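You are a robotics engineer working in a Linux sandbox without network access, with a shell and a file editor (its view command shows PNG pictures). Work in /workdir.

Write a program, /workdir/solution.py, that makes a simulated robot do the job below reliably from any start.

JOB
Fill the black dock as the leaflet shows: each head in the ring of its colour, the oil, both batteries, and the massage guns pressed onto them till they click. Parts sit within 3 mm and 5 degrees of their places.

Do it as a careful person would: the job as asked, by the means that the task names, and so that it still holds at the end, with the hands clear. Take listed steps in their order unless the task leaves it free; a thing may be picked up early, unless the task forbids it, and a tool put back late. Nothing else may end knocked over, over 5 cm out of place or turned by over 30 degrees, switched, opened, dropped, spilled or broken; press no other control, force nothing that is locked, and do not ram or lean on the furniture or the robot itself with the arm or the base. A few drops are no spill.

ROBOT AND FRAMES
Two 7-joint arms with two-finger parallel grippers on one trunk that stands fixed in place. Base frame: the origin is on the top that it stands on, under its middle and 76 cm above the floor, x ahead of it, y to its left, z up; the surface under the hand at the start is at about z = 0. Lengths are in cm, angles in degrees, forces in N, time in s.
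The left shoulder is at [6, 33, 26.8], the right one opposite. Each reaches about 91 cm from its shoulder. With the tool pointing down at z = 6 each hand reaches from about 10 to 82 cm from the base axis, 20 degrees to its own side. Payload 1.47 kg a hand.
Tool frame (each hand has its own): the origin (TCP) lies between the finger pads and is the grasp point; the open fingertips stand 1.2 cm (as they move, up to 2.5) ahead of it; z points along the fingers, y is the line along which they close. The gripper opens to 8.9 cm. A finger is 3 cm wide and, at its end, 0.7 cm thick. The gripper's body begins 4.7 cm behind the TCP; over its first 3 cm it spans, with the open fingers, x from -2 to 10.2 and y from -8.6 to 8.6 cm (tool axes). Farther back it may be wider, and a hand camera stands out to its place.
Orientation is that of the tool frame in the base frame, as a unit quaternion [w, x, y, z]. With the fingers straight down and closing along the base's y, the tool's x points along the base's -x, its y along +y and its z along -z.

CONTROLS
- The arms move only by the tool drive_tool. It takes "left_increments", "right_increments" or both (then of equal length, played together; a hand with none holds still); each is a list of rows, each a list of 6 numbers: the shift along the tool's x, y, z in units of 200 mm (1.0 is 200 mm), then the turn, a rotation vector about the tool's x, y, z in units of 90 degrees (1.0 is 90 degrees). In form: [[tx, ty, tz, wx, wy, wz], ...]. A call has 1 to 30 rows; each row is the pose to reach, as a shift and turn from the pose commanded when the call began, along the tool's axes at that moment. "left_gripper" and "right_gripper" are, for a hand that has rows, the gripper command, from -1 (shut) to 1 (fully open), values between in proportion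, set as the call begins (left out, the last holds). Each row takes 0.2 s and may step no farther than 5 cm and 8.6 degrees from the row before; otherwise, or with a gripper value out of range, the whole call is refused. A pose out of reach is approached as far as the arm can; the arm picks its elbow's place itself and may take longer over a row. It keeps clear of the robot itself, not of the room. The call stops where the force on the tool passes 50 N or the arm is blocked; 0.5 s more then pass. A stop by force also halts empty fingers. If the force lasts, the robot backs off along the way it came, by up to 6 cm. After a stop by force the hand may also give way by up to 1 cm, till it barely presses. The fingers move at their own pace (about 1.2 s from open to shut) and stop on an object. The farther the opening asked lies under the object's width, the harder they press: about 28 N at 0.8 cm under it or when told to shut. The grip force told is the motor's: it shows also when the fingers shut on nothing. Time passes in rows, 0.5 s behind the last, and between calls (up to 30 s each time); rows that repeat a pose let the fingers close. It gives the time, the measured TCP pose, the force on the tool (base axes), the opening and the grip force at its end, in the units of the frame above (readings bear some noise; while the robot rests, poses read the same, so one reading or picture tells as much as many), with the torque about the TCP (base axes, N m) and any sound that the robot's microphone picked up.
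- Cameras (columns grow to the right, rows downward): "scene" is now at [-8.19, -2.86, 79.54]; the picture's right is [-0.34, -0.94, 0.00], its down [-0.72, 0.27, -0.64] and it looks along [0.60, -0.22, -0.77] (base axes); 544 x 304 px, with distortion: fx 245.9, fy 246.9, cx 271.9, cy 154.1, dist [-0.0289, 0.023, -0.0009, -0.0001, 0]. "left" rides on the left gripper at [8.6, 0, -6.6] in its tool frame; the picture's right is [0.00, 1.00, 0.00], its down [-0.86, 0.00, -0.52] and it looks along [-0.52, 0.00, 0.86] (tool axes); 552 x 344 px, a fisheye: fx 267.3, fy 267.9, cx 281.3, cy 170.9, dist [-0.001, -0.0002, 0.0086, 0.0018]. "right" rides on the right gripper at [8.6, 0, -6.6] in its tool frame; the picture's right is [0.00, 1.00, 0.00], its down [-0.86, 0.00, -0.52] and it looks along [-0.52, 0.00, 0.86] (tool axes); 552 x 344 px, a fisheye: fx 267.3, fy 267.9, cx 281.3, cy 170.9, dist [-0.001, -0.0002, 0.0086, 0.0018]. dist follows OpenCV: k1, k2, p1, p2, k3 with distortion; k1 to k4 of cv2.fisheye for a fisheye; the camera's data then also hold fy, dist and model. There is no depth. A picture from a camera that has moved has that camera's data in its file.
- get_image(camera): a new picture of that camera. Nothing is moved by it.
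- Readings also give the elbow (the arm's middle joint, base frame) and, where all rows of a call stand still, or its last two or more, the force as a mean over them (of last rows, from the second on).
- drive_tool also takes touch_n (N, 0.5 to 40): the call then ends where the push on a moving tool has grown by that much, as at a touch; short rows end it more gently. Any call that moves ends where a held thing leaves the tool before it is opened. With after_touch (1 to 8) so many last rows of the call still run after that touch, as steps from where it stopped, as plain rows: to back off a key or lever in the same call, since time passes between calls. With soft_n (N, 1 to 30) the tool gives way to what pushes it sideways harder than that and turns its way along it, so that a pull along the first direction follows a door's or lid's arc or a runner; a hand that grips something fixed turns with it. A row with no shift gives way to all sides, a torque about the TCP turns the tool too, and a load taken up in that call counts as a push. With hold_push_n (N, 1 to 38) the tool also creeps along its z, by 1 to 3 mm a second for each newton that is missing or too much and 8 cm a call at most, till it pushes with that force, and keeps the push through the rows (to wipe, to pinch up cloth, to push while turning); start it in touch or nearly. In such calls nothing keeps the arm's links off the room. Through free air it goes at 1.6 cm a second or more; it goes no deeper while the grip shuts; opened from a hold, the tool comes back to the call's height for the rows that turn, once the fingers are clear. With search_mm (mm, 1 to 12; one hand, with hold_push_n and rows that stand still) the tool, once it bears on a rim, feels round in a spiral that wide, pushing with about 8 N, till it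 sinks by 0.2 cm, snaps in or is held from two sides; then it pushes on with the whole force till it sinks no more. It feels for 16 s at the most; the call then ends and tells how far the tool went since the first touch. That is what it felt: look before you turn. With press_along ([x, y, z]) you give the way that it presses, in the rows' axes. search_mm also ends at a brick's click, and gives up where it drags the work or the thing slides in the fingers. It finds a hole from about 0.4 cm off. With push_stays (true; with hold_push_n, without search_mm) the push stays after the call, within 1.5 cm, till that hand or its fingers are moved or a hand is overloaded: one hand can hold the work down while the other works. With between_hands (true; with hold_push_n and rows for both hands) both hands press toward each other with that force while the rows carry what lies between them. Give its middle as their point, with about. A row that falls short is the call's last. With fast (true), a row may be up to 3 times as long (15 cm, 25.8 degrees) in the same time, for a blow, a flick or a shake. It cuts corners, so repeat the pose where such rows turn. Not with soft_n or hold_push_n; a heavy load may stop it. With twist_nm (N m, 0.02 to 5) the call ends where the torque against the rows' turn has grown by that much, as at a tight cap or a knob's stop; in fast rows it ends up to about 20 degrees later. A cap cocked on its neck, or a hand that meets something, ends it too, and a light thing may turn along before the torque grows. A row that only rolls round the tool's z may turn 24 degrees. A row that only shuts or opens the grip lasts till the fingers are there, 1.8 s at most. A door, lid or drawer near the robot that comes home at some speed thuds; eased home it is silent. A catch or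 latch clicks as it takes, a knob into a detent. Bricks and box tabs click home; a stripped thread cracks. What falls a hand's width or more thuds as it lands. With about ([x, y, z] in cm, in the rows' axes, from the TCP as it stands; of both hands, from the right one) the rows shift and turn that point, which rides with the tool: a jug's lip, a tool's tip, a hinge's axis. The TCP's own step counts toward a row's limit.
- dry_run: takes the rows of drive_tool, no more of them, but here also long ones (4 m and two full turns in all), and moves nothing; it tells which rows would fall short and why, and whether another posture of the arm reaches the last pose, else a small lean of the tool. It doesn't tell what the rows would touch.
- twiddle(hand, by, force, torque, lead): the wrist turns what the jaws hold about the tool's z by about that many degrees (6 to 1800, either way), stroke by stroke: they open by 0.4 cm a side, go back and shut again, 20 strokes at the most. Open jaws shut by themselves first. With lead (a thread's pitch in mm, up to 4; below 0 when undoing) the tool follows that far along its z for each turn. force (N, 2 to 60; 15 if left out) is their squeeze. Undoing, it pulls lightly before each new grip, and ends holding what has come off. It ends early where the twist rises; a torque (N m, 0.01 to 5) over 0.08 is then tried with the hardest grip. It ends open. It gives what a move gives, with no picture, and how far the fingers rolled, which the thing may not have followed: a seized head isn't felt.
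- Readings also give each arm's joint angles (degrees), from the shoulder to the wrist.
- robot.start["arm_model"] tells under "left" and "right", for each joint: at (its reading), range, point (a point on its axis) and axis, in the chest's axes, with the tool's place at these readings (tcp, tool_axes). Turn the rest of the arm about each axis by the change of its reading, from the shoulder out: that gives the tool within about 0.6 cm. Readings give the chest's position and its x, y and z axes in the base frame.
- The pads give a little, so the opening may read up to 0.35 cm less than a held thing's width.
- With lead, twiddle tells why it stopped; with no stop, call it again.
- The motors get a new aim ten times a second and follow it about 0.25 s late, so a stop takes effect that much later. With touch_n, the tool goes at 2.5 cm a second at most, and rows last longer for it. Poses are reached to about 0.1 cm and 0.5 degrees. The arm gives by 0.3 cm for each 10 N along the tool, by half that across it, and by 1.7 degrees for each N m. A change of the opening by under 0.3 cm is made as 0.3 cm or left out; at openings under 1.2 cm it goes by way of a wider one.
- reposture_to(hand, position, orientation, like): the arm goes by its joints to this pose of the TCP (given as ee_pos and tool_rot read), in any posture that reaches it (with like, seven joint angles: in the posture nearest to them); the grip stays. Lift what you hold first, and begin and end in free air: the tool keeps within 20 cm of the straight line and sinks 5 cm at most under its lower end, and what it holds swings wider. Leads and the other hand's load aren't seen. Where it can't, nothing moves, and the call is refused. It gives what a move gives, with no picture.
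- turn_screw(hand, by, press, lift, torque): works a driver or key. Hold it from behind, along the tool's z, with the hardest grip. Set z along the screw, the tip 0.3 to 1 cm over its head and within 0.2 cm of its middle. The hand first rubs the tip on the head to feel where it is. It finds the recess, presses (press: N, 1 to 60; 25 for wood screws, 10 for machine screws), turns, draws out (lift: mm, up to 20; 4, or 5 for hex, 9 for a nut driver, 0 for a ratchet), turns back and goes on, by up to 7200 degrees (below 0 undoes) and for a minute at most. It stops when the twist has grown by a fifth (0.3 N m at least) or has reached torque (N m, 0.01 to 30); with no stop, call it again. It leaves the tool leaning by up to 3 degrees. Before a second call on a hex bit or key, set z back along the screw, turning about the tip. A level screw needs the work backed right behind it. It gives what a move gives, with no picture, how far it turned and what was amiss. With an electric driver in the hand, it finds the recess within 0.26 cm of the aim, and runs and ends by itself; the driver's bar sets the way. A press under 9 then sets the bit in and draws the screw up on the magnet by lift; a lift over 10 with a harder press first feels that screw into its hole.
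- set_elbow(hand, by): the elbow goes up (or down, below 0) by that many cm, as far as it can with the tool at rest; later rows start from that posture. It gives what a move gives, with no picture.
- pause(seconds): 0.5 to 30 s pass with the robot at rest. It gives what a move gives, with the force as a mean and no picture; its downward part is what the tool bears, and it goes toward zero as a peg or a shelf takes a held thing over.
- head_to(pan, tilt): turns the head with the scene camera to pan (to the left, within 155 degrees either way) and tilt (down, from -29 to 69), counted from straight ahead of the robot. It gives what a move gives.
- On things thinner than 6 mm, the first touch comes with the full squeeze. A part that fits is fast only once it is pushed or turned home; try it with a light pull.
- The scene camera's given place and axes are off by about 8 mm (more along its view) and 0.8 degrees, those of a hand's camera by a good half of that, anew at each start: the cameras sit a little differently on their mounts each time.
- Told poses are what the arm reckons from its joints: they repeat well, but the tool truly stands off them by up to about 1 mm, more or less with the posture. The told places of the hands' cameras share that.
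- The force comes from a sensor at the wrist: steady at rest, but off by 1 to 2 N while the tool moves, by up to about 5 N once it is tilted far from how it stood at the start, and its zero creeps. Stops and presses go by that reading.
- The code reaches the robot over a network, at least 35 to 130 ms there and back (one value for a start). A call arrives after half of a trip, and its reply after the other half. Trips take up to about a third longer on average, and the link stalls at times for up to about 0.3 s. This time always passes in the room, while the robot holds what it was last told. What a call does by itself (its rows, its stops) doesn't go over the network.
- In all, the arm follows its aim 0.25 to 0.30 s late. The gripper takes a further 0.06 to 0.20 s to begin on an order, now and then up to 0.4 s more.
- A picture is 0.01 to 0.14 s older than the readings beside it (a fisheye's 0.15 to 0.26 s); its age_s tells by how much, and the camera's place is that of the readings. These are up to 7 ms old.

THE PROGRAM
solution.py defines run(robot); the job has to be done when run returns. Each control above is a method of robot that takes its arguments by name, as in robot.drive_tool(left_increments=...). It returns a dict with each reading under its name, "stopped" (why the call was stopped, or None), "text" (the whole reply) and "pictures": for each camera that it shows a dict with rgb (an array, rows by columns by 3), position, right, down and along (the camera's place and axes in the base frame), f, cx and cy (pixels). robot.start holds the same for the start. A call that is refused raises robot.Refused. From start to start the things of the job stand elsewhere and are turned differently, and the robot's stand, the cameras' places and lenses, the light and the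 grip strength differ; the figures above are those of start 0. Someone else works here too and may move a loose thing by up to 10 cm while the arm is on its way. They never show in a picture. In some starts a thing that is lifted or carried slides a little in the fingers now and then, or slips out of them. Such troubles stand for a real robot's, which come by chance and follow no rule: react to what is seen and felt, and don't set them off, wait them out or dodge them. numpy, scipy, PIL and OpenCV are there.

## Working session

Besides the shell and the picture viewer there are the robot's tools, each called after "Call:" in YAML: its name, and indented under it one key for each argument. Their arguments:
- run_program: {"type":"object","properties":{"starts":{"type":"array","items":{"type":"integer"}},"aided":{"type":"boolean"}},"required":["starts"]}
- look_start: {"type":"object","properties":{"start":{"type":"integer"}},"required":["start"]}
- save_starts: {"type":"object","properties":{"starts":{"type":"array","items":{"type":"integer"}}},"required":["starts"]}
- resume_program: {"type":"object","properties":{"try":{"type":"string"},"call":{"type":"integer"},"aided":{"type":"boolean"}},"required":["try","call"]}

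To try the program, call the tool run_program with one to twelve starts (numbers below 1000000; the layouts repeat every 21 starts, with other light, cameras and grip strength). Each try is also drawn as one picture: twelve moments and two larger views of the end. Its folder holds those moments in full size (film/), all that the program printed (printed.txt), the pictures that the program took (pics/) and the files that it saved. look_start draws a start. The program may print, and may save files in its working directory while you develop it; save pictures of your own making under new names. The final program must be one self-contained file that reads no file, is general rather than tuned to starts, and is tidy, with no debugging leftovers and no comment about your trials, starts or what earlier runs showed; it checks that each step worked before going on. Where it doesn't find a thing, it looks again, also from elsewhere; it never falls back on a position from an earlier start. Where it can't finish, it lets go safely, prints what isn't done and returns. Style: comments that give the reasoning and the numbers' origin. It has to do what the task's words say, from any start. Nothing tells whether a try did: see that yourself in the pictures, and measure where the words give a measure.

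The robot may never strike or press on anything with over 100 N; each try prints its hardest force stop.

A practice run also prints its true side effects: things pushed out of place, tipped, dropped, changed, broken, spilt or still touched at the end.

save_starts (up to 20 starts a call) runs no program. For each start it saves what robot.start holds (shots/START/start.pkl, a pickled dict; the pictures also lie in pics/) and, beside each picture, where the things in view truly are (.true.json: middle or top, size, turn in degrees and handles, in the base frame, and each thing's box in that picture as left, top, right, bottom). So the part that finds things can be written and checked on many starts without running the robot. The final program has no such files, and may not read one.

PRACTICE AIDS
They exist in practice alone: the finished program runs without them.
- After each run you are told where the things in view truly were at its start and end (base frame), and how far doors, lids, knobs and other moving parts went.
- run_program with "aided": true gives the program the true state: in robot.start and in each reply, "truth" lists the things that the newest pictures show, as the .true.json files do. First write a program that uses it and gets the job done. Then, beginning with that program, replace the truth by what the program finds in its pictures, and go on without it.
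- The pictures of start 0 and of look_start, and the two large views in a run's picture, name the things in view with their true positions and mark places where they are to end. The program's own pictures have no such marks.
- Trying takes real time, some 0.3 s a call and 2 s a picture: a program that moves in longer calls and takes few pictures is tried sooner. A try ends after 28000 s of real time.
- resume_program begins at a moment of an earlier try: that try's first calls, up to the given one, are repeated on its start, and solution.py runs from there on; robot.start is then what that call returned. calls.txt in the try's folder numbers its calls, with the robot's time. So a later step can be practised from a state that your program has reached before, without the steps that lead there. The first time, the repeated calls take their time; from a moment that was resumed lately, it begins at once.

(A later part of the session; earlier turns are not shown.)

```bash
cd /workdir; cat src/d_vision.py
```

```text
# ---------------------------------------------------------------------------------------------
# Seeing with the hand cameras. Colours tell roughly where a thing is; fitting its outline to the
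# picture's edges then places it to a few tenths of a millimetre.
# ---------------------------------------------------------------------------------------------

# Hue from, hue to and least saturation of the bright colours. The table's wood has a hue of
# about 38 and a saturation under 0.5.
HUES = {'red': (-20, 12, 0.4), 'orange': (12, 36, 0.62), 'yellow': (36, 70, 0.58),
        'green': (95, 156, 0.3), 'teal': (156, 198, 0.28), 'blue': (200, 245, 0.36),
        'purple': (248, 315, 0.24)}
LABELS = ['unseen', 'wood', 'black', 'dark', 'light', 'white', *HUES]
# How well each label of a pixel goes with a thing's colour, in light and in shade.
LOOKS = {'black': {'black': 1, 'dark': 0.85}, 'slate': {'dark': 1, 'black': 0.9, 'light': 0.6},
         'grey': {'light': 1, 'white': 1, 'dark': 1}, 'tray': {'light': 1, 'white': 1, 'dark': 1},
         'steel': {'light': 1, 'white': 1, 'dark': 1, 'black': 1, 'wood': 0.5},
         'white': {'white': 1, 'light': 0.75, 'dark': 0.3},
         'paper': {'light': 1, 'white': 1, 'dark': 0.9, 'black': 0.8},
         **{colour: {colour: 1} for colour in HUES}}
MATCH = {colour: np.array([looks.get(label, 0) for label in LABELS]) for colour, looks in LOOKS.items()}
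LIT_WOOD = np.array([1.0, 0.89, 0.69])      # the table's colour where the grey trays look grey
TABLE = ((20, -95), (76, 45))               # the part of the table that the arms can work on
FIELD = 295                                 # pixels from the centre: beyond is the fisheye's rim


def on_table(points):
    return ((points[:, :2] > TABLE[0]) & (points[:, :2] < TABLE[1])).all(1)


def thinned(points, spacing):
    return points[np.unique(np.round(points / spacing), axis=0, return_index=True)[1]]


def balanced(picture):
    """The picture freed of its camera's cast and exposure, with the lit wood as the reference."""
    rgb = picture.astype(np.float32) / 255
    hue, saturation, value = cv2.split(cv2.cvtColor(rgb, cv2.COLOR_RGB2HSV))
    wood = rgb[(abs(hue - 40) < 20) & (abs(saturation - 0.38) < 0.22) & (value > 0.2)]
    if len(wood) < 2000:
        return rgb / 0.55
    lit = np.median(wood[wood[:, 0] >= np.percentile(wood[:, 0], 60)], axis=0)
    return rgb * (LIT_WOOD / lit).astype(np.float32)


def label_pixels(rgb):
    hue, saturation, value = cv2.split(cv2.cvtColor(cv2.GaussianBlur(rgb, (0, 0), 0.7),
                                                    cv2.COLOR_RGB2HSV))
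    # A white part is hardly lighter than a tray, so it is told by outshining what lies round it.
    around = cv2.medianBlur(np.clip(value * 150, 0, 255).astype(np.uint8), 81) / 150
    tests = {colour: ((hue - low) % 360 < high - low) & (saturation > least) & (value > 0.16)
             for colour, (low, high, least) in HUES.items()}
    tests.update(black=value < 0.3, wood=(abs(hue - 38) < 25) & (saturation > 0.21),
                 dark=value < 0.6, white=value > 1.14 * around)
    return np.select(list(tests.values()), [LABELS.index(name) for name in tests],
                     LABELS.index('light'))


class View:
    """A picture from a hand's camera, with what that hand hides in it."""

    def __init__(self, picture, arm):
        self.arm, self.tool = arm, arm.tool
        self.rgb = balanced(picture['rgb'])
        self.labels = label_pixels(self.rgb)
        axes = Rotation.from_matrix(np.array([picture[k] for k in ('right', 'down', 'along')]).T)
        self.told = pose(picture['position'], axes.as_matrix())
        self.focal = np.array([picture['f'], picture['fy']])
        self.middle = np.array([picture['cx'], picture['cy']])
        self.lens = np.array(picture['dist'], float)
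        self.blockers = [Thing('fingers', arm.tool, gripper(round(arm.opening * 10))[0])]
        if arm.load:
            self.blockers.append(Thing(arm.load.kind, arm.tool @ arm.hold))

    @property
    def camera(self):
        return self.told @ self.arm.mount

    @property
    def eye(self):
        return self.camera[:3, 3]

    def project(self, points):
        local = apply(inverse(self.camera), points)
        off_axis = np.hypot(local[..., 0], local[..., 1]) + 1e-9
        angle = np.arctan2(off_axis, local[..., 2])
        bent = angle * np.polyval([*self.lens[::-1], 1], angle * angle)
        return local[..., :2] * (bent / off_axis)[..., None] * self.focal + self.middle

    def rays(self, pixels):
        flat = (pixels - self.middle) / self.focal
        bent = np.linalg.norm(flat, axis=1, keepdims=True)
        angle = bent / np.polyval([*self.lens[::-1], 1], bent * bent)
        return np.c_[unit(flat) * np.sin(angle), np.cos(angle)] @ self.camera[:3, :3].T

    def shows(self, pixels):
        # The gripper's body fills the lowest rows.
        height, width = self.labels.shape
        return ((pixels > 5).all(-1) & (pixels < (width - 6, height - 20)).all(-1)
                & (np.linalg.norm(pixels - self.middle, axis=-1) < FIELD))

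    def labels_at(self, points):
        pixels = self.project(points)
        shown = self.shows(pixels)
        x, y = np.moveaxis(np.where(shown[..., None], pixels + 0.5, 0).astype(int), -1, 0)
        return self.labels[y, x] * shown

    def cast(self, points, things):
        """Where the line of sight to each point first meets a thing: distance, solid, colour."""
        rays = unit(points - self.eye)
        depth = np.full(len(rays), np.inf)
        solids = np.full(len(rays), None)
        for thing in things:
            to_centre = thing.centre - self.eye
            near = np.flatnonzero(to_centre @ to_centre - (rays @ to_centre) ** 2
                                  < thing.shape.radius ** 2)
            if len(near):
                eye, local = apply(inverse(thing.pose), self.eye), rays[near] @ thing.pose[:3, :3]
                for solid in thing.shape.solids:
                    entry = solid.entry(eye, local)
                    nearer = entry < depth[near]
                    depth[near[nearer]], solids[near[nearer]] = entry[nearer], solid
        return depth, solids, np.array([s.colour if s else 'nothing' for s in solids], object)

    def without(self, things, but=()):
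        """The view with the pixels blanked that these things account for, but for some colours."""
        height, width = self.labels.shape
        grid = np.stack(np.meshgrid(np.arange(1.5, width, 4), np.arange(1.5, height, 4)), -1)
        met = self.cast(self.eye + self.rays(grid.reshape(-1, 2)), things)[2]
        covered = ~np.isin(met, ['nothing', *but]).reshape(grid.shape[:2])
        covered = cv2.resize(covered.astype(np.uint8), (width, height), interpolation=cv2.INTER_NEAREST)
        view = copy.copy(self)
        view.labels = np.where(cv2.dilate(covered, np.ones((5, 5), np.uint8)), 0, self.labels)
        return view

    def scene_for(self, thing, scene):
        hand = self.blockers[:1] if thing is self.arm.load else self.blockers
        return [thing] + hand + [other for other in scene if other is not thing]

    def outline(self, thing, scene):
        """Points where the thing's visible colours end, the outward normals there, the colours."""
        eye = apply(inverse(thing.pose), self.eye)
        points, normals, owners = [], [], []
        for solid in thing.shape.solids:
            sight = unit(solid.centre - eye)
            across = unit(np.cross(sight, (0.3, 0.5, 0.8)))
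            rays = solid.corners - eye
            flat = (rays @ np.c_[across, np.cross(sight, across)]
                    / np.maximum(rays @ sight, 1e-3)[:, None])
            starts = solid.corners[cv2.convexHull(flat.astype(np.float32), returnPoints=False)[:, 0]]
            ends = np.roll(starts, -1, 0)
            planes = np.cross(unit(starts - eye), unit(ends - eye))
            lengths = np.linalg.norm(planes, axis=1) * self.focal[0]
            total = np.cumsum(lengths)
            at = np.arange(0, total[-1], max(2.5, total[-1] / 130))
            side = np.searchsorted(total, at, 'right')
            part = ((total[side] - at) / lengths[side])[:, None]
            points.append(starts[side] * part + ends[side] * (1 - part))
            normals.append(unit(planes[side]) * -np.sign(planes[side] @ sight)[:, None])
            owners += [solid] * len(side)
        points = apply(thing.pose, np.vstack(points))
        normals, owners = np.vstack(normals) @ thing.pose[:3, :3].T, np.array(owners)
        shown = self.shows(self.project(points))
        points, normals, owners = points[shown], normals[shown], owners[shown]
        pixel = normals * np.linalg.norm(points - self.eye, axis=1, keepdims=True) / self.focal[0]
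        _, solids, colours = self.cast(np.r_[points - 0.7 * pixel, points + 2 * pixel],
                                       self.scene_for(thing, scene))
        inside, outside = np.split(colours, 2)
        keep = ((solids[:len(points)] == owners) & (inside != outside) & (outside != 'robot')
                & (inside != '') & (outside != ''))
        return points[keep], normals[keep], inside[keep]

    def edges(self, points, normals, colours, reach):
        """Seeks an edge along each normal, within reach pixels, that has the colour on its inside.

        Returns its offset in pixels, its strength, and the pixels that a cm makes there.
        """
        pixels = self.project(points)
        outward = (self.project(points + 0.01 * normals) - pixels) / 0.01
        scale = np.linalg.norm(outward, axis=1)
        outward /= scale[:, None]
        offsets = np.arange(-reach - 2.25, reach + 2.3, 0.5)
        line = pixels[:, None] + outward[:, None] * offsets[:, None]
        sideways = outward[:, None, ::-1] * (1, -1)
        profile = sum(cv2.remap(self.rgb, (line + k * sideways).astype(np.float32), None,
                                cv2.INTER_CUBIC) for k in (-1, 0, 1)) / 3
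        strength = np.linalg.norm(profile[:, 3:] - profile[:, :-3], axis=2)
        labels = cv2.remap(self.labels.astype(np.uint8), line.astype(np.float32), None,
                           cv2.INTER_NEAREST)
        inside = np.take_along_axis(np.array([MATCH[colour] for colour in colours]), labels, 1)
        offsets = offsets[:-3] + 0.75
        behind = inside[:, np.maximum(np.arange(len(offsets)) - 2, 0)]
        merit = strength * (0.25 + behind) * np.exp(-0.8 * (offsets / reach) ** 2)
        rows, best = np.arange(len(points)), merit.argmax(1)
        for _ in range(3):
            best = np.clip(best, 1, len(offsets) - 2)
            before, peak, after = (strength[rows, best + k] for k in (-1, 0, 1))
            found = offsets[best] + 0.5 * np.clip(
                0.5 * (before - after) / np.minimum(before - 2 * peak + after, -1e-6), -1, 1)
            best = best + (after > peak) - (before > peak).astype(int)
        return found, peak, scale


def nudge(changes):
    """The pose of a shift and a rotation vector; also for many at once."""
    poses = np.tile(np.eye(4), (*changes.shape[:-1], 1, 1))
    poses[..., :3, 3] = changes[..., :3]
    poses[..., :3, :3] = Rotation.from_rotvec(changes[..., 3:]).as_matrix()
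    return poses


class Belief:
    """Where a thing is expected, and how far it may be off: cm and degrees along the given axes."""

    def __init__(self, thing, shifts, turns, axes=np.eye(3), centre=None):
        self.thing, self.expected = thing, thing.pose
        self.pivot = thing.shape.centre if centre is None else centre
        self.weights = np.kron(np.eye(2), axes.T) / np.r_[shifts, np.radians(turns)][:, None]

    def error(self):
        return np.r_[apply(self.thing.pose, self.pivot) - apply(self.expected, self.pivot),
                     spin(self.thing.pose @ inverse(self.expected))]


def sliding(thing, rise=1e-3):
    return Belief(thing, (2, 2, rise), (1e-3, 1e-3, 15))


def tumbled(thing):
    return Belief(thing, (2, 2, 1), (15, 15, 15))


# The hands' cameras sit some 0.4 cm and 0.5 degrees off their told places.
MOUNT_WEIGHTS = np.diag(1 / np.r_[[0.4] * 3, np.radians([0.5] * 3)])
EDGE_NOISE = 1.0    # pixels; well above one point's scatter, as neighbours share their errors


def fit(beliefs, views, scene, reaches=(8, 5, 3, 2), calibrate=None):
    """Moves things till their outlines lie on the pictures' edges (Gauss-Newton).

    calibrate: an arm whose camera's mount is fitted along with them.
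    """
    size = 6 * len(beliefs) + 6
    for reach in reaches:
        slopes, offsets, weights = [np.zeros((0, size))], [[]], [[]]
        priors, errors = np.eye(size), np.zeros(size)
        for i, belief in enumerate(beliefs):
            own = slice(6 * i, 6 * i + 6)
            priors[own, own], errors[own] = belief.weights, belief.error()
            pivot = apply(belief.thing.pose, belief.pivot)
            for view in views:
                points, normals, colours = view.outline(belief.thing, scene)
                if len(points) == 0:
                    continue
                offset, strength, scale = view.edges(points, normals, colours, reach)
                slope = np.zeros((len(points), size))
                slope[:, own] = np.c_[normals, np.cross(points - pivot, normals)]
                if view.arm is calibrate:
                    axes = view.camera[:3, :3]
                    slope[:, -6:] = -np.c_[normals @ axes, np.cross(points - view.eye, normals) @ axes]
                slopes.append(slope * scale[:, None])
                offsets.append(offset)
                weights.append(np.clip(strength / 0.2, 0, 1) ** 2 / EDGE_NOISE ** 2)
        if calibrate:
            priors[-6:, -6:] = MOUNT_WEIGHTS
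            errors[-6:] = np.r_[calibrate.mount[:3, 3], spin(calibrate.mount)]
        slopes, offsets, weights = np.vstack(slopes), np.hstack(offsets), np.hstack(weights)
        stiffness, change = priors.T @ priors, np.zeros(size)
        for width in np.geomspace(reach, max(reach / 6, 0.5), 6):
            trust = slopes.T * weights / (1 + ((offsets - slopes @ change) / width) ** 2)
            change = np.linalg.solve(trust @ slopes + stiffness, trust @ offsets - stiffness @ errors)
        for belief, step in zip(beliefs, change.reshape(-1, 6)):
            pivot = pose(apply(belief.thing.pose, belief.pivot))
            belief.thing.move_to(pivot @ nudge(step) @ inverse(pivot) @ belief.thing.pose)
        if calibrate:
            calibrate.mount = calibrate.mount @ nudge(change[-6:])


def judge(thing, views, scene):
    """How well the pictures bear a thing out (0 to 1), and how many of them show enough of it."""
    points, normals, colours = thing.shape.marks
    points, normals = apply(thing.pose, points), normals @ thing.pose[:3, :3].T
    matches, hits, witnesses = [], [], 0
    for view in views:
        facing = np.sum(normals * unit(view.eye - points), 1) > 0.3
        labels = view.labels_at(points)
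        depth = view.cast(points, view.scene_for(thing, scene))[0]
        seen = facing & (labels > 0) & (depth > np.linalg.norm(points - view.eye, axis=1) - 0.1)
        witnesses += seen.sum() > 0.4 * facing.sum()
        matches += [MATCH[colour][label] for colour, label in zip(colours[seen], labels[seen])]
        rim, outward, inside = view.outline(thing, scene)
        if len(rim):
            offset, strength, scale = view.edges(rim, outward, inside, 3)
            beyond = np.array(LABELS)[view.labels_at(rim + 4 * outward / scale[:, None])]
            goes_on = (beyond == inside) & np.isin(beyond, list(HUES))
            hits += list((abs(offset) < 0.7 + 0.04 * scale) & (strength > 0.07) & ~goes_on)
    if not matches or not hits:
        return 0, 0
    return np.mean(matches) * np.mean(hits), witnesses


def colour_scores(shape, poses, views, every=1):
    """For many poses at once: do the shape's colours show, and does its key colour end with it?"""
    points, normals, colours = (values[::every] for values in shape.marks)
    halo, halo_normals = (values[::every] for values in shape.halo)
    axes, origins = poses[:, :3, :3].transpose(0, 2, 1), poses[:, None, :3, 3]
    match = np.array([MATCH[colour] for colour in colours]) ** 3     # favours the plain cases
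    gain, seen, spill, rims = np.zeros((4, len(poses)))
    for view in views:
        sight = np.einsum('hij,hj->hi', axes, unit(view.eye - apply_all(poses, shape.centre)))
        facing, labels = np.maximum(sight @ normals.T, 0), view.labels_at(points @ axes + origins)
        gain += (facing * match[np.arange(len(points)), labels]).sum(1)
        seen += (facing * np.where(labels > 0, 1, 0.3)).sum(1)
        labels = view.labels_at(halo @ axes + origins)
        rim = (abs(sight @ halo_normals.T + 0.15) < 0.5) & (labels > 0)
        spill += (rim & (MATCH[shape.key][labels] == 1)).sum(1)
        rims += rim.sum(1)
    return gain / (seen + 1e-6) * (1 - spill / (rims + 1))


def polish(belief, views, spreads=(0.3, 0.2, 0.12, 0.07)):
    """Moves a thing to where its colours match best, in ever smaller shares of its leeway."""
    thing, draw = belief.thing, np.random.default_rng(0)
    for spread in spreads:
        pivot = pose(apply(thing.pose, belief.pivot))
        steps = np.linalg.solve(belief.weights, draw.normal(0, spread, (6, 60))).T
        poses = pivot @ nudge(np.vstack([np.zeros(6), steps])) @ inverse(pivot) @ thing.pose
        thing.move_to(poses[colour_scores(thing.shape, poses, views).argmax()])
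    return thing.pose


def guesses(shape, rest, views, scene):
    """Poses in which the shape, lying so, would put its key colour on pixels of that colour."""
    points, normals, colours = shape.skin
    keyed = (colours == shape.key) & ((normals @ rest[:3, :3].T)[:, 2] > 0.2)
    anchor = apply(rest, (points[keyed] if keyed.any() else points).mean(0))
    height = anchor[2] - apply(rest, shape.corners)[:, 2].min()
    found, draw = [], np.random.default_rng(0)
    for view in views:
        rays = view.rays(np.argwhere(MATCH[shape.key][view.labels] == 1)[:, ::-1])
        rays = rays[rays[:, 2] < -0.3]
        spots = view.eye + rays * (height - view.eye[2]) / rays[:, 2:]
        # Scattering closes the gaps that glare and other colours leave.
        spots[:, :2] += draw.normal(0, 0.1 * shape.radius, (len(spots), 2))
        spots = thinned(spots[on_table(spots)], 2 * shape.spacing)
        floors = floor_under(spots, scene)
        found.append(spots + (spots - view.eye) * (floors / (height - view.eye[2]))[:, None])
    spots = thinned(np.vstack(found), 2 * shape.spacing)
    yaws = np.arange(0, (shape.period if abs(rest[2, 2]) > 0.99 else 360) or 1, 15)
    poses = np.array([turn(Z, yaw) @ pose(-anchor) @ rest for yaw in yaws])
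    poses = np.repeat(poses[None], len(spots), 0)
    poses[..., :3, 3] += spots[:, None]
    return poses.reshape(-1, 4, 4)


def likeliest(shape, poses, views, count, least):
    """The few poses, well apart from each other, that the colours speak for most."""
    if len(poses) > 2000:
        rough = np.hstack([colour_scores(shape, batch, views, every=5)
                           for batch in np.array_split(poses, len(poses) // 2000)])
        poses = poses[np.argsort(-rough)[:2000]]
    scores, centres = colour_scores(shape, poses, views), apply_all(poses, shape.centre)
    found = []
    while len(found) < count and scores.max(initial=0) > least:
        best = scores.argmax()
        found.append(poses[best])
        # The product of two turns' matrices is over 2.4 where they differ by under 45 degrees.
        alike = np.einsum('hij,ij->h', poses[:, :3, :3], poses[best, :3, :3]) > 2.4
        scores[alike & (np.linalg.norm(centres - centres[best], axis=1) < 0.3 * shape.radius)] = 0
    return found


def calibrate_roughly(arm, views, dock):
    """Shifts a camera's mount so that its views, each by itself, see the dock in one place."""
    rows, shifts = [np.c_[np.zeros((3, 2)), np.eye(3) * 0.1]], [np.zeros(3)]
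    for view in views:
        seen = Thing('dock', dock.pose)
        polish(sliding(seen), [view], (0.4, 0.2, 0.1))
        fit([sliding(seen, rise=1)], [view], [], (8, 6, 4, 3, 2))
        score, witnesses = judge(seen, [view], [])
        if witnesses and score > 0.4:
            rows.append(np.c_[np.eye(3, 2), -view.camera[:3, :3]])
            shifts.append(seen.centre - dock.centre)
    rows.append(np.eye(2, 5) * 0.1)
    x, y, *mount = np.linalg.lstsq(np.vstack(rows), np.hstack(shifts + [0, 0]), rcond=None)[0]
    dock.move_to(shifted(dock.pose, (x, y, 0)))
    arm.mount = arm.mount @ pose(mount)
```

```bash
cd /workdir; cat src/e_world.py src/f_plan.py
```

```text
# ---------------------------------------------------------------------------------------------
# What is where.
# ---------------------------------------------------------------------------------------------

FURNISHINGS = ('dock', 'leaflet', 'tray')
# Things that are really there score 0.5 to 0.9 with judge(), mistaken ones seldom over 0.4.
LIKELY, CERTAIN = 0.4, 0.55
CELL = 2                # the table is mapped in squares of this size
CELLS = np.stack(np.meshgrid(np.arange(14, 71, CELL), np.arange(-96, 61, CELL), 0.0), -1)[:, :, 0]
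CLUTTER_HEIGHT = 17     # the tallest other thing on the table is a storage box of 16 cm


def as_it_rests(thing, rise=1e-3):
    return tumbled(thing) if thing.tilt > 0.5 else sliding(thing, rise)


def misfit(part, place):
    """How far a part is from a place, in cm at its middle and in degrees; like turns are alike."""
    relative, period = inverse(place) @ part.pose, part.shape.period
    twist = abs(wrap(heading(relative[:3, 0]), period)) if period else 0
    return np.linalg.norm(part.centre - apply(place, part.shape.centre)), max(part.tilt, twist)


class World:
    def __init__(self):
        # In the order of the search: the oil's white cap would pass for the cushion, and a
        # battery's teal for a gun's band. Trays show best once what stands in them is known.
        self.everything = [Thing(kind, np.eye(4)) for kind in (
            'dock', 'leaflet', 'oil', 'battery', 'battery', 'gun', 'gun', 'ball', 'flat', 'bullet',
            'fork', 'wedge', 'cushion', 'tray', 'tray')]
        self.dock, self.leaflet = self.everything[:2]
        self.things = []                    # those whose place is known
        self.hunches = []                   # spots where a lost thing may have been seen
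        self.clutter = np.zeros((0, 3))     # points of all else that is in the way

    @property
    def lost(self):
        return [thing for thing in self.everything if thing not in self.things]

    @property
    def loose_parts(self):
        return [thing for thing in self.things
                if thing.kind not in FURNISHINGS and thing not in self.dock.riders]

    def place(self, index):
        return self.dock.pose @ PLACES[index][1]

    def occupant(self, index):
        return next((part for part in self.dock.riders if part.kind == PLACES[index][0]
                     and misfit(part, self.place(index))[0] < 2), None)

    def lose(self, thing):
        self.things = [other for other in self.things if other is not thing and other not in thing.riders]
        self.dock.riders = [rider for rider in self.dock.riders if rider is not thing]

    def possible(self, thing):
        """Does the thing keep out of the table and of the others?"""
        points = apply(thing.pose, thing.shape.marks[0])
        if thing.kind in FURNISHINGS:
            return abs(thing.pose[2, 3]) < 1.5 and np.mean(floor_under(points, self.things) > 0) < 0.05
        return points[:, 2].min() > -0.5 and all(
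            np.mean(other.distance(points) < -0.1) < 0.1
            for other in self.things if other.kind not in FURNISHINGS)

    def ground(self):
        """Sets standing things exactly on what they stand on, which pins them in a single view."""
        for thing in sorted(self.things, key=lambda thing: thing.kind not in FURNISHINGS):
            sink = -thing.pose[2, 3]
            if thing.kind not in FURNISHINGS:
                sink += floor_under(thing.pose[None, :3, 3], self.things)[0]
            if thing.kind in FURNISHINGS or (thing.tilt < 0.5 and abs(sink) < 0.6):
                thing.move_to(shifted(thing.pose, Z * sink))

    def trials(self, thing, rests, views, unexplained):
        """Fits the thing at its likeliest poses. Yields those that can be, with their scores."""
        shape, part = thing.shape, thing.kind not in FURNISHINGS
        poses = np.vstack([guesses(shape, rest, unexplained, self.things * part) for rest in rests])
        if part and rests[0] is shape.rests[0] and self.dock in self.things:
            poses = np.vstack([poses, [self.place(index) for index in range(len(PLACES))]])
        # What a standing thing stands on may not be known yet, so it may rise by a tray's floor.
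        starts = [polish(as_it_rests(Thing(thing.kind, start), 0.4), unexplained)
                  for start in likeliest(shape, poses, unexplained, 12, 0.12)]
        for start in likeliest(shape, np.reshape(starts, (-1, 4, 4)), unexplained, 5, 0.3):
            thing.move_to(start)
            scene = self.things + thing.riders
            fit([as_it_rests(thing, 0.4)], views, scene, (10, 6, 4, 3, 2))
            score, witnesses = judge(thing, views, scene)
            if witnesses >= min(2, len(views)) and self.possible(thing):
                yield score, thing.pose

    def search(self, views, target, things):
        """Looks for lost things in views of a target. Far from it, the proof must be stronger."""
        off_parts = [view.without(view.blockers + self.things, ('slate', 'tray')) for view in views]
        for thing in things:
            if thing in self.things:
                continue
            unexplained = off_parts
            if thing.kind in FURNISHINGS:
                unexplained = [view.without(self.things) for view in off_parts]
            last_seen, score, best = thing.pose, 0, None
            for rests in (thing.shape.rests[:1], thing.shape.rests[1:]):
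                if rests and score < CERTAIN + 0.1:
                    score, best = max([(score, best), *self.trials(thing, rests, views, unexplained)],
                                      key=lambda trial: trial[0])
            if score > LIKELY:
                thing.move_to(best)
                if score > CERTAIN or np.linalg.norm((thing.centre - target)[:2]) < 18:
                    found = [thing] + thing.riders
                    self.things = self.things + found
                    off_parts = [view.without(found, ('slate', 'tray')) for view in off_parts]
                    continue
                self.hunches.append(thing.centre)
            thing.move_to(last_seen)
        self.ground()

    def check(self, views, target):
        """Fits anew what stands round a target. What the views speak against counts as lost."""
        for thing in self.things:
            if thing not in self.things or np.linalg.norm((thing.centre - target)[:2]) > 18:
                continue
            before = thing.pose
            if thing not in self.dock.riders:
                leeway = 0.3 if thing.tilt > 0.5 else 1e-3
                fit([Belief(thing, (0.5, 0.5, leeway), (12 * leeway, 12 * leeway, 5))], views, self.things)
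            score, witnesses = judge(thing, views, self.things)
            if not witnesses or score < LIKELY:
                thing.move_to(before)
                if witnesses:
                    self.lose(thing)

    def map_clutter(self, views):
        """Takes all of the table for cluttered that is neither seen bare nor by a known thing."""
        cells = CELLS.reshape(-1, 3)
        bare, seen = np.zeros((2, len(cells)))
        for view in views:
            labels = view.without(view.blockers + self.things).labels_at(cells)
            bare += labels == LABELS.index('wood')
            seen += labels > 0
        known = cKDTree(np.vstack([thing.points for thing in self.things]) * (1, 1, 0))
        cluttered = (bare <= 0.5 * seen) & (known.query(cells)[0] > 3)
        # Specks are shadows or glare.
        cluttered = cv2.morphologyEx(cluttered.reshape(CELLS.shape[:2]).astype(np.uint8),
                                     cv2.MORPH_OPEN, np.ones((3, 3), np.uint8))
        self.clutter = np.vstack([CELLS[cluttered > 0] + Z * height
                                  for height in np.linspace(1, CLUTTER_HEIGHT, 11)])


# ---------------------------------------------------------------------------------------------
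# Planning: how to hold a part so that it can be both taken and put down.
# ---------------------------------------------------------------------------------------------

# Where the pads may meet a part: the height on it, the direction in which they close (0: along
# its y, 90: along its x, None: any) and its width there. The lower grip on a gun, by its handle,
# serves to stand up one that lies.
CONTACTS = {'cushion': [(4.8, None, 3.4)], 'wedge': [(5.8, 90, 4.2)], 'fork': [(5.7, 90, 4.35)],
            'bullet': [(3.9, None, 2.4)], 'flat': [(4.4, None, 3.8)], 'ball': [(4.8, None, 4.15)],
            'oil': [(6.3, None, 3.4)], 'battery': [(4.4, 0, 4.0), (4.4, 90, 3.4)],
            'gun': [(BARREL_HEIGHT, 90, 5.0), (3.4, 0, 3.9)]}
# Where that point lies on the pads: how far from the fingertips, how far off their middle line,
# and the cost of it. Only a pad's corner can reach a small part that lies flat.
PAD_SPOTS = [(1.2, 0, 0), (0.7, 0, 12), (0.8, 0.8, 25), (0.8, -0.8, 25), (0.45, 1, 50), (0.45, -1, 50)]
SLACK = 1.4         # the fingers open this much wider than the part
STANDOFF = 7.0      # the empty hand comes and goes along its fingers, from this far back
LIFT = 4.0          # a held part rises clear of holes and pegs, which are 2 cm deep
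MOST_LEAN = 62      # a hand that leans farther comes too near the table
DOCK_LEAN = 47      # a part that lies flat goes into the dock with half of its quarter turn


@functools.lru_cache(None)
def grips(kind):
    """Ways to hold a part: cost, the tool's pose in the part's frame, the width held."""
    return [(cost, pose(Z * height) @ turn(Z, yaw) @ turn(Y, lean) @ DOWN
             @ pose((aside, 0, depth - fingertip(width))), width)
            for height, closing, width in CONTACTS[kind]
            for yaw in (range(0, 360, 15) if closing is None else (closing, closing + 180))
            for lean in range(-135, 136, 15) for depth, aside, cost in PAD_SPOTS]


def lean_of(tool):
    return angle_between(tool[:3, 2], -Z)


class Station:
    """The hand at a part where it takes it or puts it down, with its ways there and back."""

    def __init__(self, part, where, hold, width, taking):
        self.part, self.where, self.hold, self.width, self.taking = part, where, hold, width, taking
        self.tool = where @ inverse(hold)
        self.opening = min(width + SLACK, FULL_OPENING)

    @property
    def empty_way(self):
        return [self.tool @ pose(-Z * back) for back in np.linspace(0, STANDOFF, 6)]

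    @property
    def loaded_way(self):
        return [shifted(self.tool, Z * up) for up in np.linspace(0, LIFT, 3)]

    @property
    def load(self):
        return apply(self.hold, self.part.shape.skin[0])

    def clearance(self, room):
        """The least gap on these ways between the hand and things, and the part and its neighbours."""
        part = Thing(self.part.kind, self.where)
        sweeps = [(p, gripper_points(self.opening)) for p in self.empty_way]
        sweeps += [(p, gripper_points(self.width)) for p in self.loaded_way]
        if not self.taking:     # all but the part's foot, which goes into a hole
            points = part.points
            sweeps.append((np.eye(4), points[points[:, 2] > points[:, 2].min() + 2.9]))
        least = np.inf
        for p, points in sweeps:
            if len(points) and least > 0:
                least = min(least, room.clearance(apply(p, points)))
        hand = apply(self.tool, gripper_points(self.opening))
        return least if least > 0 and part.distance(hand).min() > 0.25 else 0


def feasible(arm, stations, room, start, attempts):
    """Yields those of some (cost, station) that the arm can serve, the cheapest first.

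    Each comes with the way to it, and with the pose and posture in which the hand leaves it.
    """
    yaw = yaw_and_lean(start[0])[0]
    queue = [(cost + lean_of(s.tool) ** 2 / 30 + abs(wrap(heading(-s.tool[:3, 0]) - yaw)) / 12, i, False, s)
             for i, (cost, s) in enumerate(stations) if arm.reaches(s.tool)]
    heapq.heapify(queue)
    while queue and attempts:
        cost, i, cleared, station = heapq.heappop(queue)
        if not cleared:
            clearance = station.clearance(room.others)
            if clearance > 0.12:
                heapq.heappush(queue, (cost + 60 * max(1 - clearance, 0), i, True, station))
            continue
        attempts -= 1
        if station.taking:
            onward = station.empty_way[::-1] + station.loaded_way
            route = arm.route(onward, room.whole, station.opening, None, start)
        else:
            onward = station.loaded_way[::-1] + station.empty_way
            route = arm.route(onward, room.others, station.width, station.load, start)
        if route:
            yield station, route[0], (onward[-1], route[1])


Rooms = collections.namedtuple('Rooms', 'whole others')     # with and without the part at hand


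def ways_to_put(arm, part, hold, width, goals, most_lean, room, start):
    stations = [(cost, Station(part, goal, hold, width, taking=False)) for cost, goal in goals]
    return feasible(arm, [(cost, s) for cost, s in stations if lean_of(s.tool) < most_lean], room, start, 12)


def way_to_take(arm, part, goals, most_lean, room):
    """The station at which to take a part so that it can be put at one of the goals, and the way."""
    rests = thinned(np.array([goal[2, :3] for _, goal in goals]), 0.1)      # up, as the part sees it
    stations = []
    for cost, grip, width in grips(part.kind):
        tool = part.pose @ grip
        lean_after = min(angle_between(grip[:3, 2], -up) for up in rests)
        if lean_of(tool) < MOST_LEAN and abs(tool[2, 1]) < 0.45 and lean_after < most_lean:
            stations.append((cost + lean_after ** 2 / 30,
                             Station(part, part.pose, inverse(grip), width, taking=True)))
    if any(arm.reaches(goal @ inverse(s.hold)) for _, goal in goals[::5] for _, s in stations[::7]):
        for station, path, start in feasible(arm, stations, room, (arm.tool, arm.joints), 60):
            if any(ways_to_put(arm, part, station.hold, station.width, goals, most_lean, room, start)):
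                return station, path
    return None


def turns_of(where, period):
    """Goals at a pose and at its turns about the upright by which the part is as well placed."""
    return [(0, pose(where[:3, 3]) @ turn(Z, yaw) @ pose(axes=where[:3, :3]))
            for yaw in range(0, 360, period or 15)]


def free_spots(part, rest, dock, room):
    """Goals on the bare table for a part that rests so, with room round it and the dock near."""
    corners = apply(rest, part.shape.corners - part.shape.centre * (1, 1, 0))
    cells = CELLS[::2, ::2].reshape(-1, 3)
    reach = np.linalg.norm((cells - SHOULDERS['right'])[:, :2], axis=1)
    cells = cells[(reach > 35) & (reach < 63) & (cells[:, 0] < 64)]
    space = np.min([room.others.tree.query(cells + Z * height)[0] for height in (1, 8, 15)], axis=0)
    cost = (np.linalg.norm(cells - part.centre, axis=1) + np.linalg.norm(cells - dock.centre, axis=1)
            - 6 * np.minimum(space, 11))
    spots = [i for i in np.argsort(cost) if space[i] > np.linalg.norm(corners[:, :2], axis=1).max() + 1.5]
    return [(cost[i] - cost[spots[0]], goal) for i in spots[:8]
            for _, goal in turns_of(pose(cells[i] - Z * corners[:, 2].min()) @ rest, 30)]
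```

```bash
cd /workdir; cat tools/dev.py tools/collect.py tools/t_plan.py tools/t_search.py tools/ed.py tools/lay.py; ls runs shots | head -80; cat tools/e2.py
```

```text
import pickle,sys,glob,time,os
for f in sorted(glob.glob('/workdir/src/[a-z]_*.py')): exec(compile(open(f).read(),f,'exec'))
np.set_printoptions(precision=2,suppress=True,linewidth=200)
NAME={'massage gun dock':'dock','massage oil bottle':'oil','gun battery':'battery','massage gun':'gun','massage gun dock leaflet':'leaflet'}
def kind_of(n): return NAME.get(n) or ('tray' if n.endswith('parts tray') else n.split()[0] if n.endswith('massage head') else None)
class FakeArm:
    def __init__(s,side): s.side=side; s.mount=np.eye(4); s.load=None
def load(f,arms):
    d=pickle.load(open(f,'rb')); a=arms[d['side']]; a.tool=d['tool']; a.opening=d['opening']
    a.load=Thing(d['load'],d['tool']@d['hold']) if d.get('load') else None; a.hold=d.get('hold')
    v=View(d['pic'],a); v.d=d; v.name=os.path.basename(f); return v
def true_things(views):
    T={}
    for v in views:
        for t in v.d['truth']:
            k=kind_of(t['name'])
            if k:
                c=SHAPES[k].centre*[1,1,0]+[0,0,t['size'][2]/2]
                th=Thing(k,pose(t['centre'])@turn(Z,t['yaw'])@pose(-c)); th.t=t; T[k,tuple(t['centre'])]=th
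    return list(T.values())
def overlay(v,things,s=2,scene=None):
    im=cv2.resize(np.clip(v.rgb[:,:,::-1]*170,0,255).astype(np.uint8),None,fx=s,fy=s,interpolation=cv2.INTER_CUBIC)
    for t in things:
        P=v.outline(t,scene or things)[0]
        for u in (v.project(P)+.5)*s-.5: cv2.circle(im,tuple(np.round(u).astype(int)),0 if s<3 else 1,(255,0,255),-1)
    return im
PAL=np.array([(255,0,255),(90,140,170),(0,0,0),(70,70,70),(160,160,160),(255,255,255),(0,0,255),(0,128,255),(0,255,255),(0,200,0),(180,180,0),(255,60,0),(200,0,140)],np.uint8)
def tile(ims,cols,out='/workdir/v/a.png'):
    h=max(i.shape[0] for i in ims); w=max(i.shape[1] for i in ims); rows=(len(ims)+cols-1)//cols
    M=np.zeros((rows*h,cols*w,3),np.uint8)
    for k,i in enumerate(ims): M[k//cols*h:k//cols*h+i.shape[0],k%cols*w:k%cols*w+i.shape[1]]=i
    cv2.imwrite(out,M)
def showm(a): return '%s %s'%(a.mount[:3,3],np.degrees(spin(a.mount)))
def crop(v,t,scene,s=5,n=330):
    im=overlay(v,[t],s,scene); c=((v.project(t.centre)+.5)*s).astype(int); im=cv2.copyMakeBorder(im,n,n,n,n,0)
    c=np.clip(c,0,np.array(v.labels.shape[::-1])*s)
    return im[c[1]+n//2:c[1]+n//2+n,c[0]+n//2:c[0]+n//2+n]
import pickle,sys
CAMERA=np.array([8.6,0,-6.6]); CAMERA_ALONG=np.array([-.517,0,.856])
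def viewpoint(target,distance,yaw,pitch):
    axes=(turn(Z,yaw)@turn(Y,31.1-pitch)@DOWN)[:3,:3]
    return pose(np.array(target,float)-axes@(CAMERA_ALONG*distance+CAMERA),axes)
NAME={'massage gun dock':'dock','massage oil bottle':'oil','gun battery':'battery','massage gun':'gun','massage gun dock leaflet':'leaflet'}
def kind_of(n): return NAME.get(n) or ('tray' if n.endswith('parts tray') else n.split()[0] if n.endswith('massage head') else None)
def run(robot):
    sys.stdout=open('log.txt','w',buffering=1)
    rd=dict(robot.start); L,R=Arm(robot,'left',rd),Arm(robot,'right',rd)
    for a in (L,R):
        a.unfold(); print(a.side,a.joints,a.tool[:3,3],rd['time'])
    T={}
    def note(r):
        for t in r['truth']:
            k=kind_of(t['name'])
            if k: T[k+('L' if k in('gun','battery','tray') and t['centre'][1]>-25 else '')]=t
    note(robot.start)
    def shot(a,tag,goal):
        things=[Thing(k.rstrip('L'),pose(t['centre'])@turn(Z,t['yaw'])@pose(-SHAPES[k.rstrip('L')].centre)) for k,t in T.items()]
        r=a.route(goal,Room(things),8.9)
        if not r: print('no route',tag); return
        a.go(r[0]); print(tag,a.joints,np.round(r[1]-a.joints,1),rd['time'])
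        a.call('pause',seconds=.5); r=robot.get_image(camera=a.side); note(r)
        pickle.dump(dict(pic=r['pictures'][a.side],truth=r['truth'],side=a.side,tool=a.tool,opening=a.opening),open(f'p_{tag}.pkl','wb'))
    shot(R,'o0',viewpoint((52,-30,0),44,180,10))
    shot(R,'o1',viewpoint((44,-12,0),44,180,22))
    c=np.array(T['dock']['centre'])+[0,0,1.4]
    for k,(d,yaw,pitch) in enumerate([(26,280,30),(23,200,10),(24,120,28),(27,55,15)]): shot(R,f'd{k}',viewpoint(c,d,yaw,pitch))
    c=np.array(T['tray']['centre'])+[0,0,3]
    for k,(d,yaw,pitch) in enumerate([(28,100,25),(27,170,5),(28,240,25)]): shot(R,f'r{k}',viewpoint(c,d,yaw,pitch))
    R.go(R.route(R.home,Room([]),8.9)[0])
    shot(L,'l_',viewpoint((56,8,0),42,180,5))
    c=np.array(T['trayL']['centre'])+[0,0,3]
    for k,(d,yaw,pitch) in enumerate([(27,30,20),(28,100,25),(25,170,5),(28,250,25)]): shot(L,f'l{k}',viewpoint(c,d,yaw,pitch))
exec(open('/workdir/tools/dev.py').read())
import json
def truth(s):
    seen={}
    for c in ['scene','right','left']:
        for t in json.load(open(f'/workdir/shots/{s}/pics/000_{c}.true.json'))['things']:
            k=kind_of(t['name'])
            if k: seen[k,tuple(t['centre'])]=t
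    T=[]
    for (k,_),t in seen.items():
        sh=SHAPES[k]
        if t.get('tilt'): p=pose(t['centre'])@turn(Z,t['yaw'])@turn(Y,float(os.environ.get('LY',90)))@pose(-sh.centre)
        else: p=pose(t['centre'])@turn(Z,t['yaw'])@pose(-sh.centre*[1,1,0]-[0,0,t['size'][2]/2])
        if k=='tray': p[2,3]=0
        T.append(Thing(k,p))
    return T
class Sim(Arm):
    def __init__(s,side):
        Arm.__init__(s,None,side,{}); s.t=s.home; s.q=follow(side,np.array(s.HOMES[side][1],float),glide(link_poses(side,np.array(s.HOMES[side][1],float))[-1]@STRETCHED_TOOL,s.home))[-1]
    tool=property(lambda s:s.t); joints=property(lambda s:s.q)
def desc(st): return 'y%4.0f l%2.0f%s'%(yaw_and_lean(st.tool)[0],lean_of(st.tool),'^' if st.tool[2,0]>.1 else 'v' if st.tool[2,0]<-.1 else ' ')
if __name__=='__main__':
  for s in map(int,sys.argv[1:]):
    T=truth(s); dock=[t for t in T if t.kind=='dock'][0]; R,L=Sim('right'),Sim('left'); done=[]; out=[]; t0=time.time()
    for kind,pl in PLACES:
        part=min([t for t in T if t.kind==kind and t not in done],key=lambda t:t.centre[1]); none=np.zeros((0,3))
        for tries in range(3):
            room=Rooms(Room(T,none),Room([t for t in T if t is not part],none)); t1=time.time()
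            for tag,goals,lean in (('',turns_of(dock.pose@pl,part.shape.period),DOCK_LEAN),('>spot',free_spots(part,np.eye(4),dock,room),MOST_LEAN)):
                for arm in (R,L):
                    w=way_to_take(arm,part,goals,lean,room)
                    if w: break
                if w: break
            if not w: out.append(kind+' NO PLAN'); break
            st,path=w; q=follow(arm.side,arm.q,path+st.empty_way[::-1]+st.loaded_way)[-1]
            pu,path2,(arm.t,arm.q)=next(ways_to_put(arm,part,st.hold,st.width,goals,lean,room,(st.loaded_way[-1],q)))
            c=st.clearance(room.others); part.pose=pu.where
            if lean_of(st.tool)>5 or tag or c<.6 or pu.clearance(room.others)<.6 or time.time()-t1>3: out.append('%s%s %s %s c%.1f -> %s c%.1f %.0fs'%(kind,tag,arm.side[0],desc(st),c,desc(pu),pu.clearance(room.others),time.time()-t1))
            if arm is L: L.__init__('left')
            if not tag: break
        done.append(part)
    print(s,'%.0fs'%(time.time()-t0),*out,sep=' | ')
exec(open('/workdir/tools/dev.py').read())
def err(t,T):
    u=min([u for u in T if u.kind==t.kind],key=lambda u:np.linalg.norm(u.centre-t.centre)); d=t.centre-u.centre
    return np.linalg.norm(d),'%s y%.0f t%.0f/%.0f'%(d,wrap(heading(t.pose[:3,0])-u.t['yaw'],t.shape.period or 1e-9),t.tilt,u.t['tilt'] or 0)
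for d in sorted(glob.glob('/workdir/runs/014_*'))[int(sys.argv[1]):int(sys.argv[2])]:
    arms={s:FakeArm(s) for s in('left','right')}
    V={os.path.basename(f)[2:-4]:load(f,arms) for f in sorted(glob.glob(d+'/p_*.pkl'))}
    T=true_things(V.values()); print(d); W=World(); g=lambda c:[v for k,v in V.items() if k[0]==c]
    t0=time.time()
    W.search([V['o0']],np.array([56,-22,0]),[W.dock])
    calibrate_roughly(arms['right'],g('d')[:3],W.dock); print(showm(arms['right']))
    fit([sliding(W.dock)],g('d')[:3]+g('o')[:1],W.things,(6,4,3,2),arms['right']); 
    fit([Belief(W.dock,(.01,)*3,(.01,)*3)],g('l'),W.things,(12,8,5,3,2),arms['left']); print(showm(arms['right']),showm(arms['left']),err(W.dock,T)[1],'%.0fs'%(time.time()-t0))
    for c,tg in (('r',(60,-52,0)),('l',(60,6,0))):
        G=[v for v in g(c) if v.name!='p_l_.pkl'][:3]
        LOG.clear(); before=list(W.things); W.search(G,np.array(tg),[t for t in W.everything if t.kind!='leaflet'])
        new=[t for t in W.things if t not in before]; fit([Belief(W.dock,(.03,.03,.001),(.001,.001,.2))]+[as_it_rests(t) for t in new],G+g('d')[:3]*(c=='r'),W.things,(5,3,2),G[0].arm); print(showm(G[0].arm))
        for t in W.things:
            if t not in before: print(c,'%8s %.2f %d'%(t.kind,*judge(t,G,W.things)),'c%.2f'%max(l[5] for l in LOG if l[0]==t.kind and gap(l[3],t.pose)[0]<1),err(t,T)[1])
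        bad=[(s,k,sh,p[:3,3],cs) for k,s,sh,p,o,cs in LOG if err(Thing(k,p),T)[0]>1 and sh>1 and o]
        print('   false:',*['%s %.2f c%.2f %s'%(k,s,cs,p.round()) for s,k,sh,p,cs in sorted(bad,key=lambda b:-b[0])[:3]],len(LOG),'%.0fs'%(time.time()-t0))
        if len(sys.argv)>3: print(*['%.2f %d %s %s c%.2f'%(s,sh,err(Thing(k,p),T)[1],o,cs) for k,s,sh,p,o,cs in LOG if k==sys.argv[3]],sep='\n')
    print('lost',[t.kind for t in W.lost])
class Ed:
    def __init__(e,p): e.p='/workdir/src/'+p; e.s=open(e.p).read()
    def rep(e,a,b):
        assert e.s.count(a)==1,(e.s.count(a),a)
        e.s=e.s.replace(a,b); open(e.p,'w').write(e.s); return e
    def between(e,a,b,new):
        i=e.s.index(a); j=e.s.index(b,i) if b else len(e.s)
        e.s=e.s[:i]+new+e.s[j:]; open(e.p,'w').write(e.s); return e
import json,pickle,sys,numpy as np
def things(s):
    seen={}
    for c in ['scene','right','left']:
        for t in json.load(open(f'shots/{s}/pics/000_{c}.true.json'))['things']:
            seen[(t['name'],tuple(t['centre']))]=t
    return [seen[k] for k in sorted(seen)]
if __name__=='__main__':
  for s in range(21):
    T=things(s); st=pickle.load(open(f'shots/{s}/start.pkl','rb'))
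    def f(t): return '%s(%.0f,%.0f%s|%d%s)'%(t['name'].replace('massage ','').replace(' head','').replace('gun parts ','').replace('gun dock leaflet','leaf').replace('gun battery','bat').replace(' bottle','').replace('gun dock','dock').replace('left ','').replace('right ',''),t['centre'][0],t['centre'][1],',z%.1f'%t['centre'][2] if t.get('tilt') else '',t['yaw'],' T%d'%t['tilt'] if t.get('tilt') else '')
    print(s,'L',st['left_ee_pos'],'R',st['right_ee_pos'],'\n   ',' '.join(f(t) for t in T if 'massage' in t['name'] or 'gun' in t['name']))
runs:
002_start1
004_start0
005_start0
006_start2
007_start5
008_start0
009_start0
010_start0
011_start0
012_start0
013_start0
014_start20
014_start23
014_start26
014_start35
014_start39
014_start7

shots:
0
1
10
11
12
13
14
15
16
17
18
19
2
20
3
4
5
6
7
8
9
def run(robot):
    import sys,io; sys.stdout=open('log.txt','w',buffering=1)
    b=Bot(robot)
    def truth(r):
        T={}
        for t in r['truth']:
            if 'massage' in t['name'] or 'gun' in t['name']:
                n=t['name'].replace('massage ','').replace(' head','').replace('gun b','b').replace(' bottle','')
                T[n+('L' if t['centre'][1]>-12 and n in('gun','battery') else '')]=t
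        return T
    T=truth(robot.start)
    b.move('left',[45,30,36],DOWN)
    go(b,'left',[45,30,36],rz(180)@DOWN,[20,0,0,100,0,80,0])
    go(b,'right',[52,-40,30],rz(180)@DOWN,[-8,5,0,100,0,80,0])
    h='right'
    dk=T['gun dock']; dc=np.array(dk['centre']); dy=dk['yaw']
    def place(x,y): return (dc+rz(dy)@[x,y,0])[:2]
    def tell(tag):
        both(b,h,tag); r=robot.get_image(camera='scene')
        for t in r['truth']:
            if np.hypot(*(np.array(t['centre'])-dc)[:2])<14: print('   T',t)
    def fit(n,top,opening,gy,xy,py,off=(0,0),push=10):
        t=T[n]; x,y,_=t['centre']; R=rz(gy)@DOWN
        if n.startswith('gun'): x,y=np.array([x,y])+(rz(t['yaw'])@[0,.5,0])[:2]
        print('=====',n)
        b.move(h,[x,y,26],R,grip=opening/4.45-1)
        b.move(h,[x,y,top+3],R,hold=1)
        b.move(h,[x,y,top],R,touch_n=8)
        b.move(h,grip=-1,hold=1)
        b.move(h,[x,y,26],R)
        R=rz(py)@DOWN; X,Y=place(*xy)+off
        b.move(h,[X,Y,26],R)
        z0=top+(2.2+1 if not n.startswith('gun') else 9)
        b.move(h,[X,Y,z0],R,hold=2); both(b,h,n+'_over')
        print(b.last['text'][:600])
        for k in range(3):
            b.move(h,[X,Y,z0-5.5],R,touch_n=4); print(b.last['text'][:400])
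            if b.last['stopped']: break
        for f in push:
            b.move(h,hold=5,hold_push_n=f); print(b.last['text'][:500])
        both(b,h,n+'_in')
        b.move(h,grip=opening/4.45-1,hold=1); p,_=b.pose(h); b.move(h,[p[0],p[1],26],R)
        tell(n+'_done')
    fit('cushion',7.4,5.5,177,(7.5,-1.4),190,push=[5,15])
    fit('wedge',7.6,6,177,(0,-1.4),100,push=[5,15])
    fit('bullet',7.0,4.5,177,(7.5,-7.2),100,off=(.25,0),push=[5,15])
    fit('oil',10.5,5,177,(0,6),190,push=[5,15])
    fit('battery',7.5,5.5,267,(7.5,6),190,push=[5,15,25])
    fit('gun',10.2,7,267,(7.5,6),100,push=[5,10,15,20,25,30,36])
    print('end')
```

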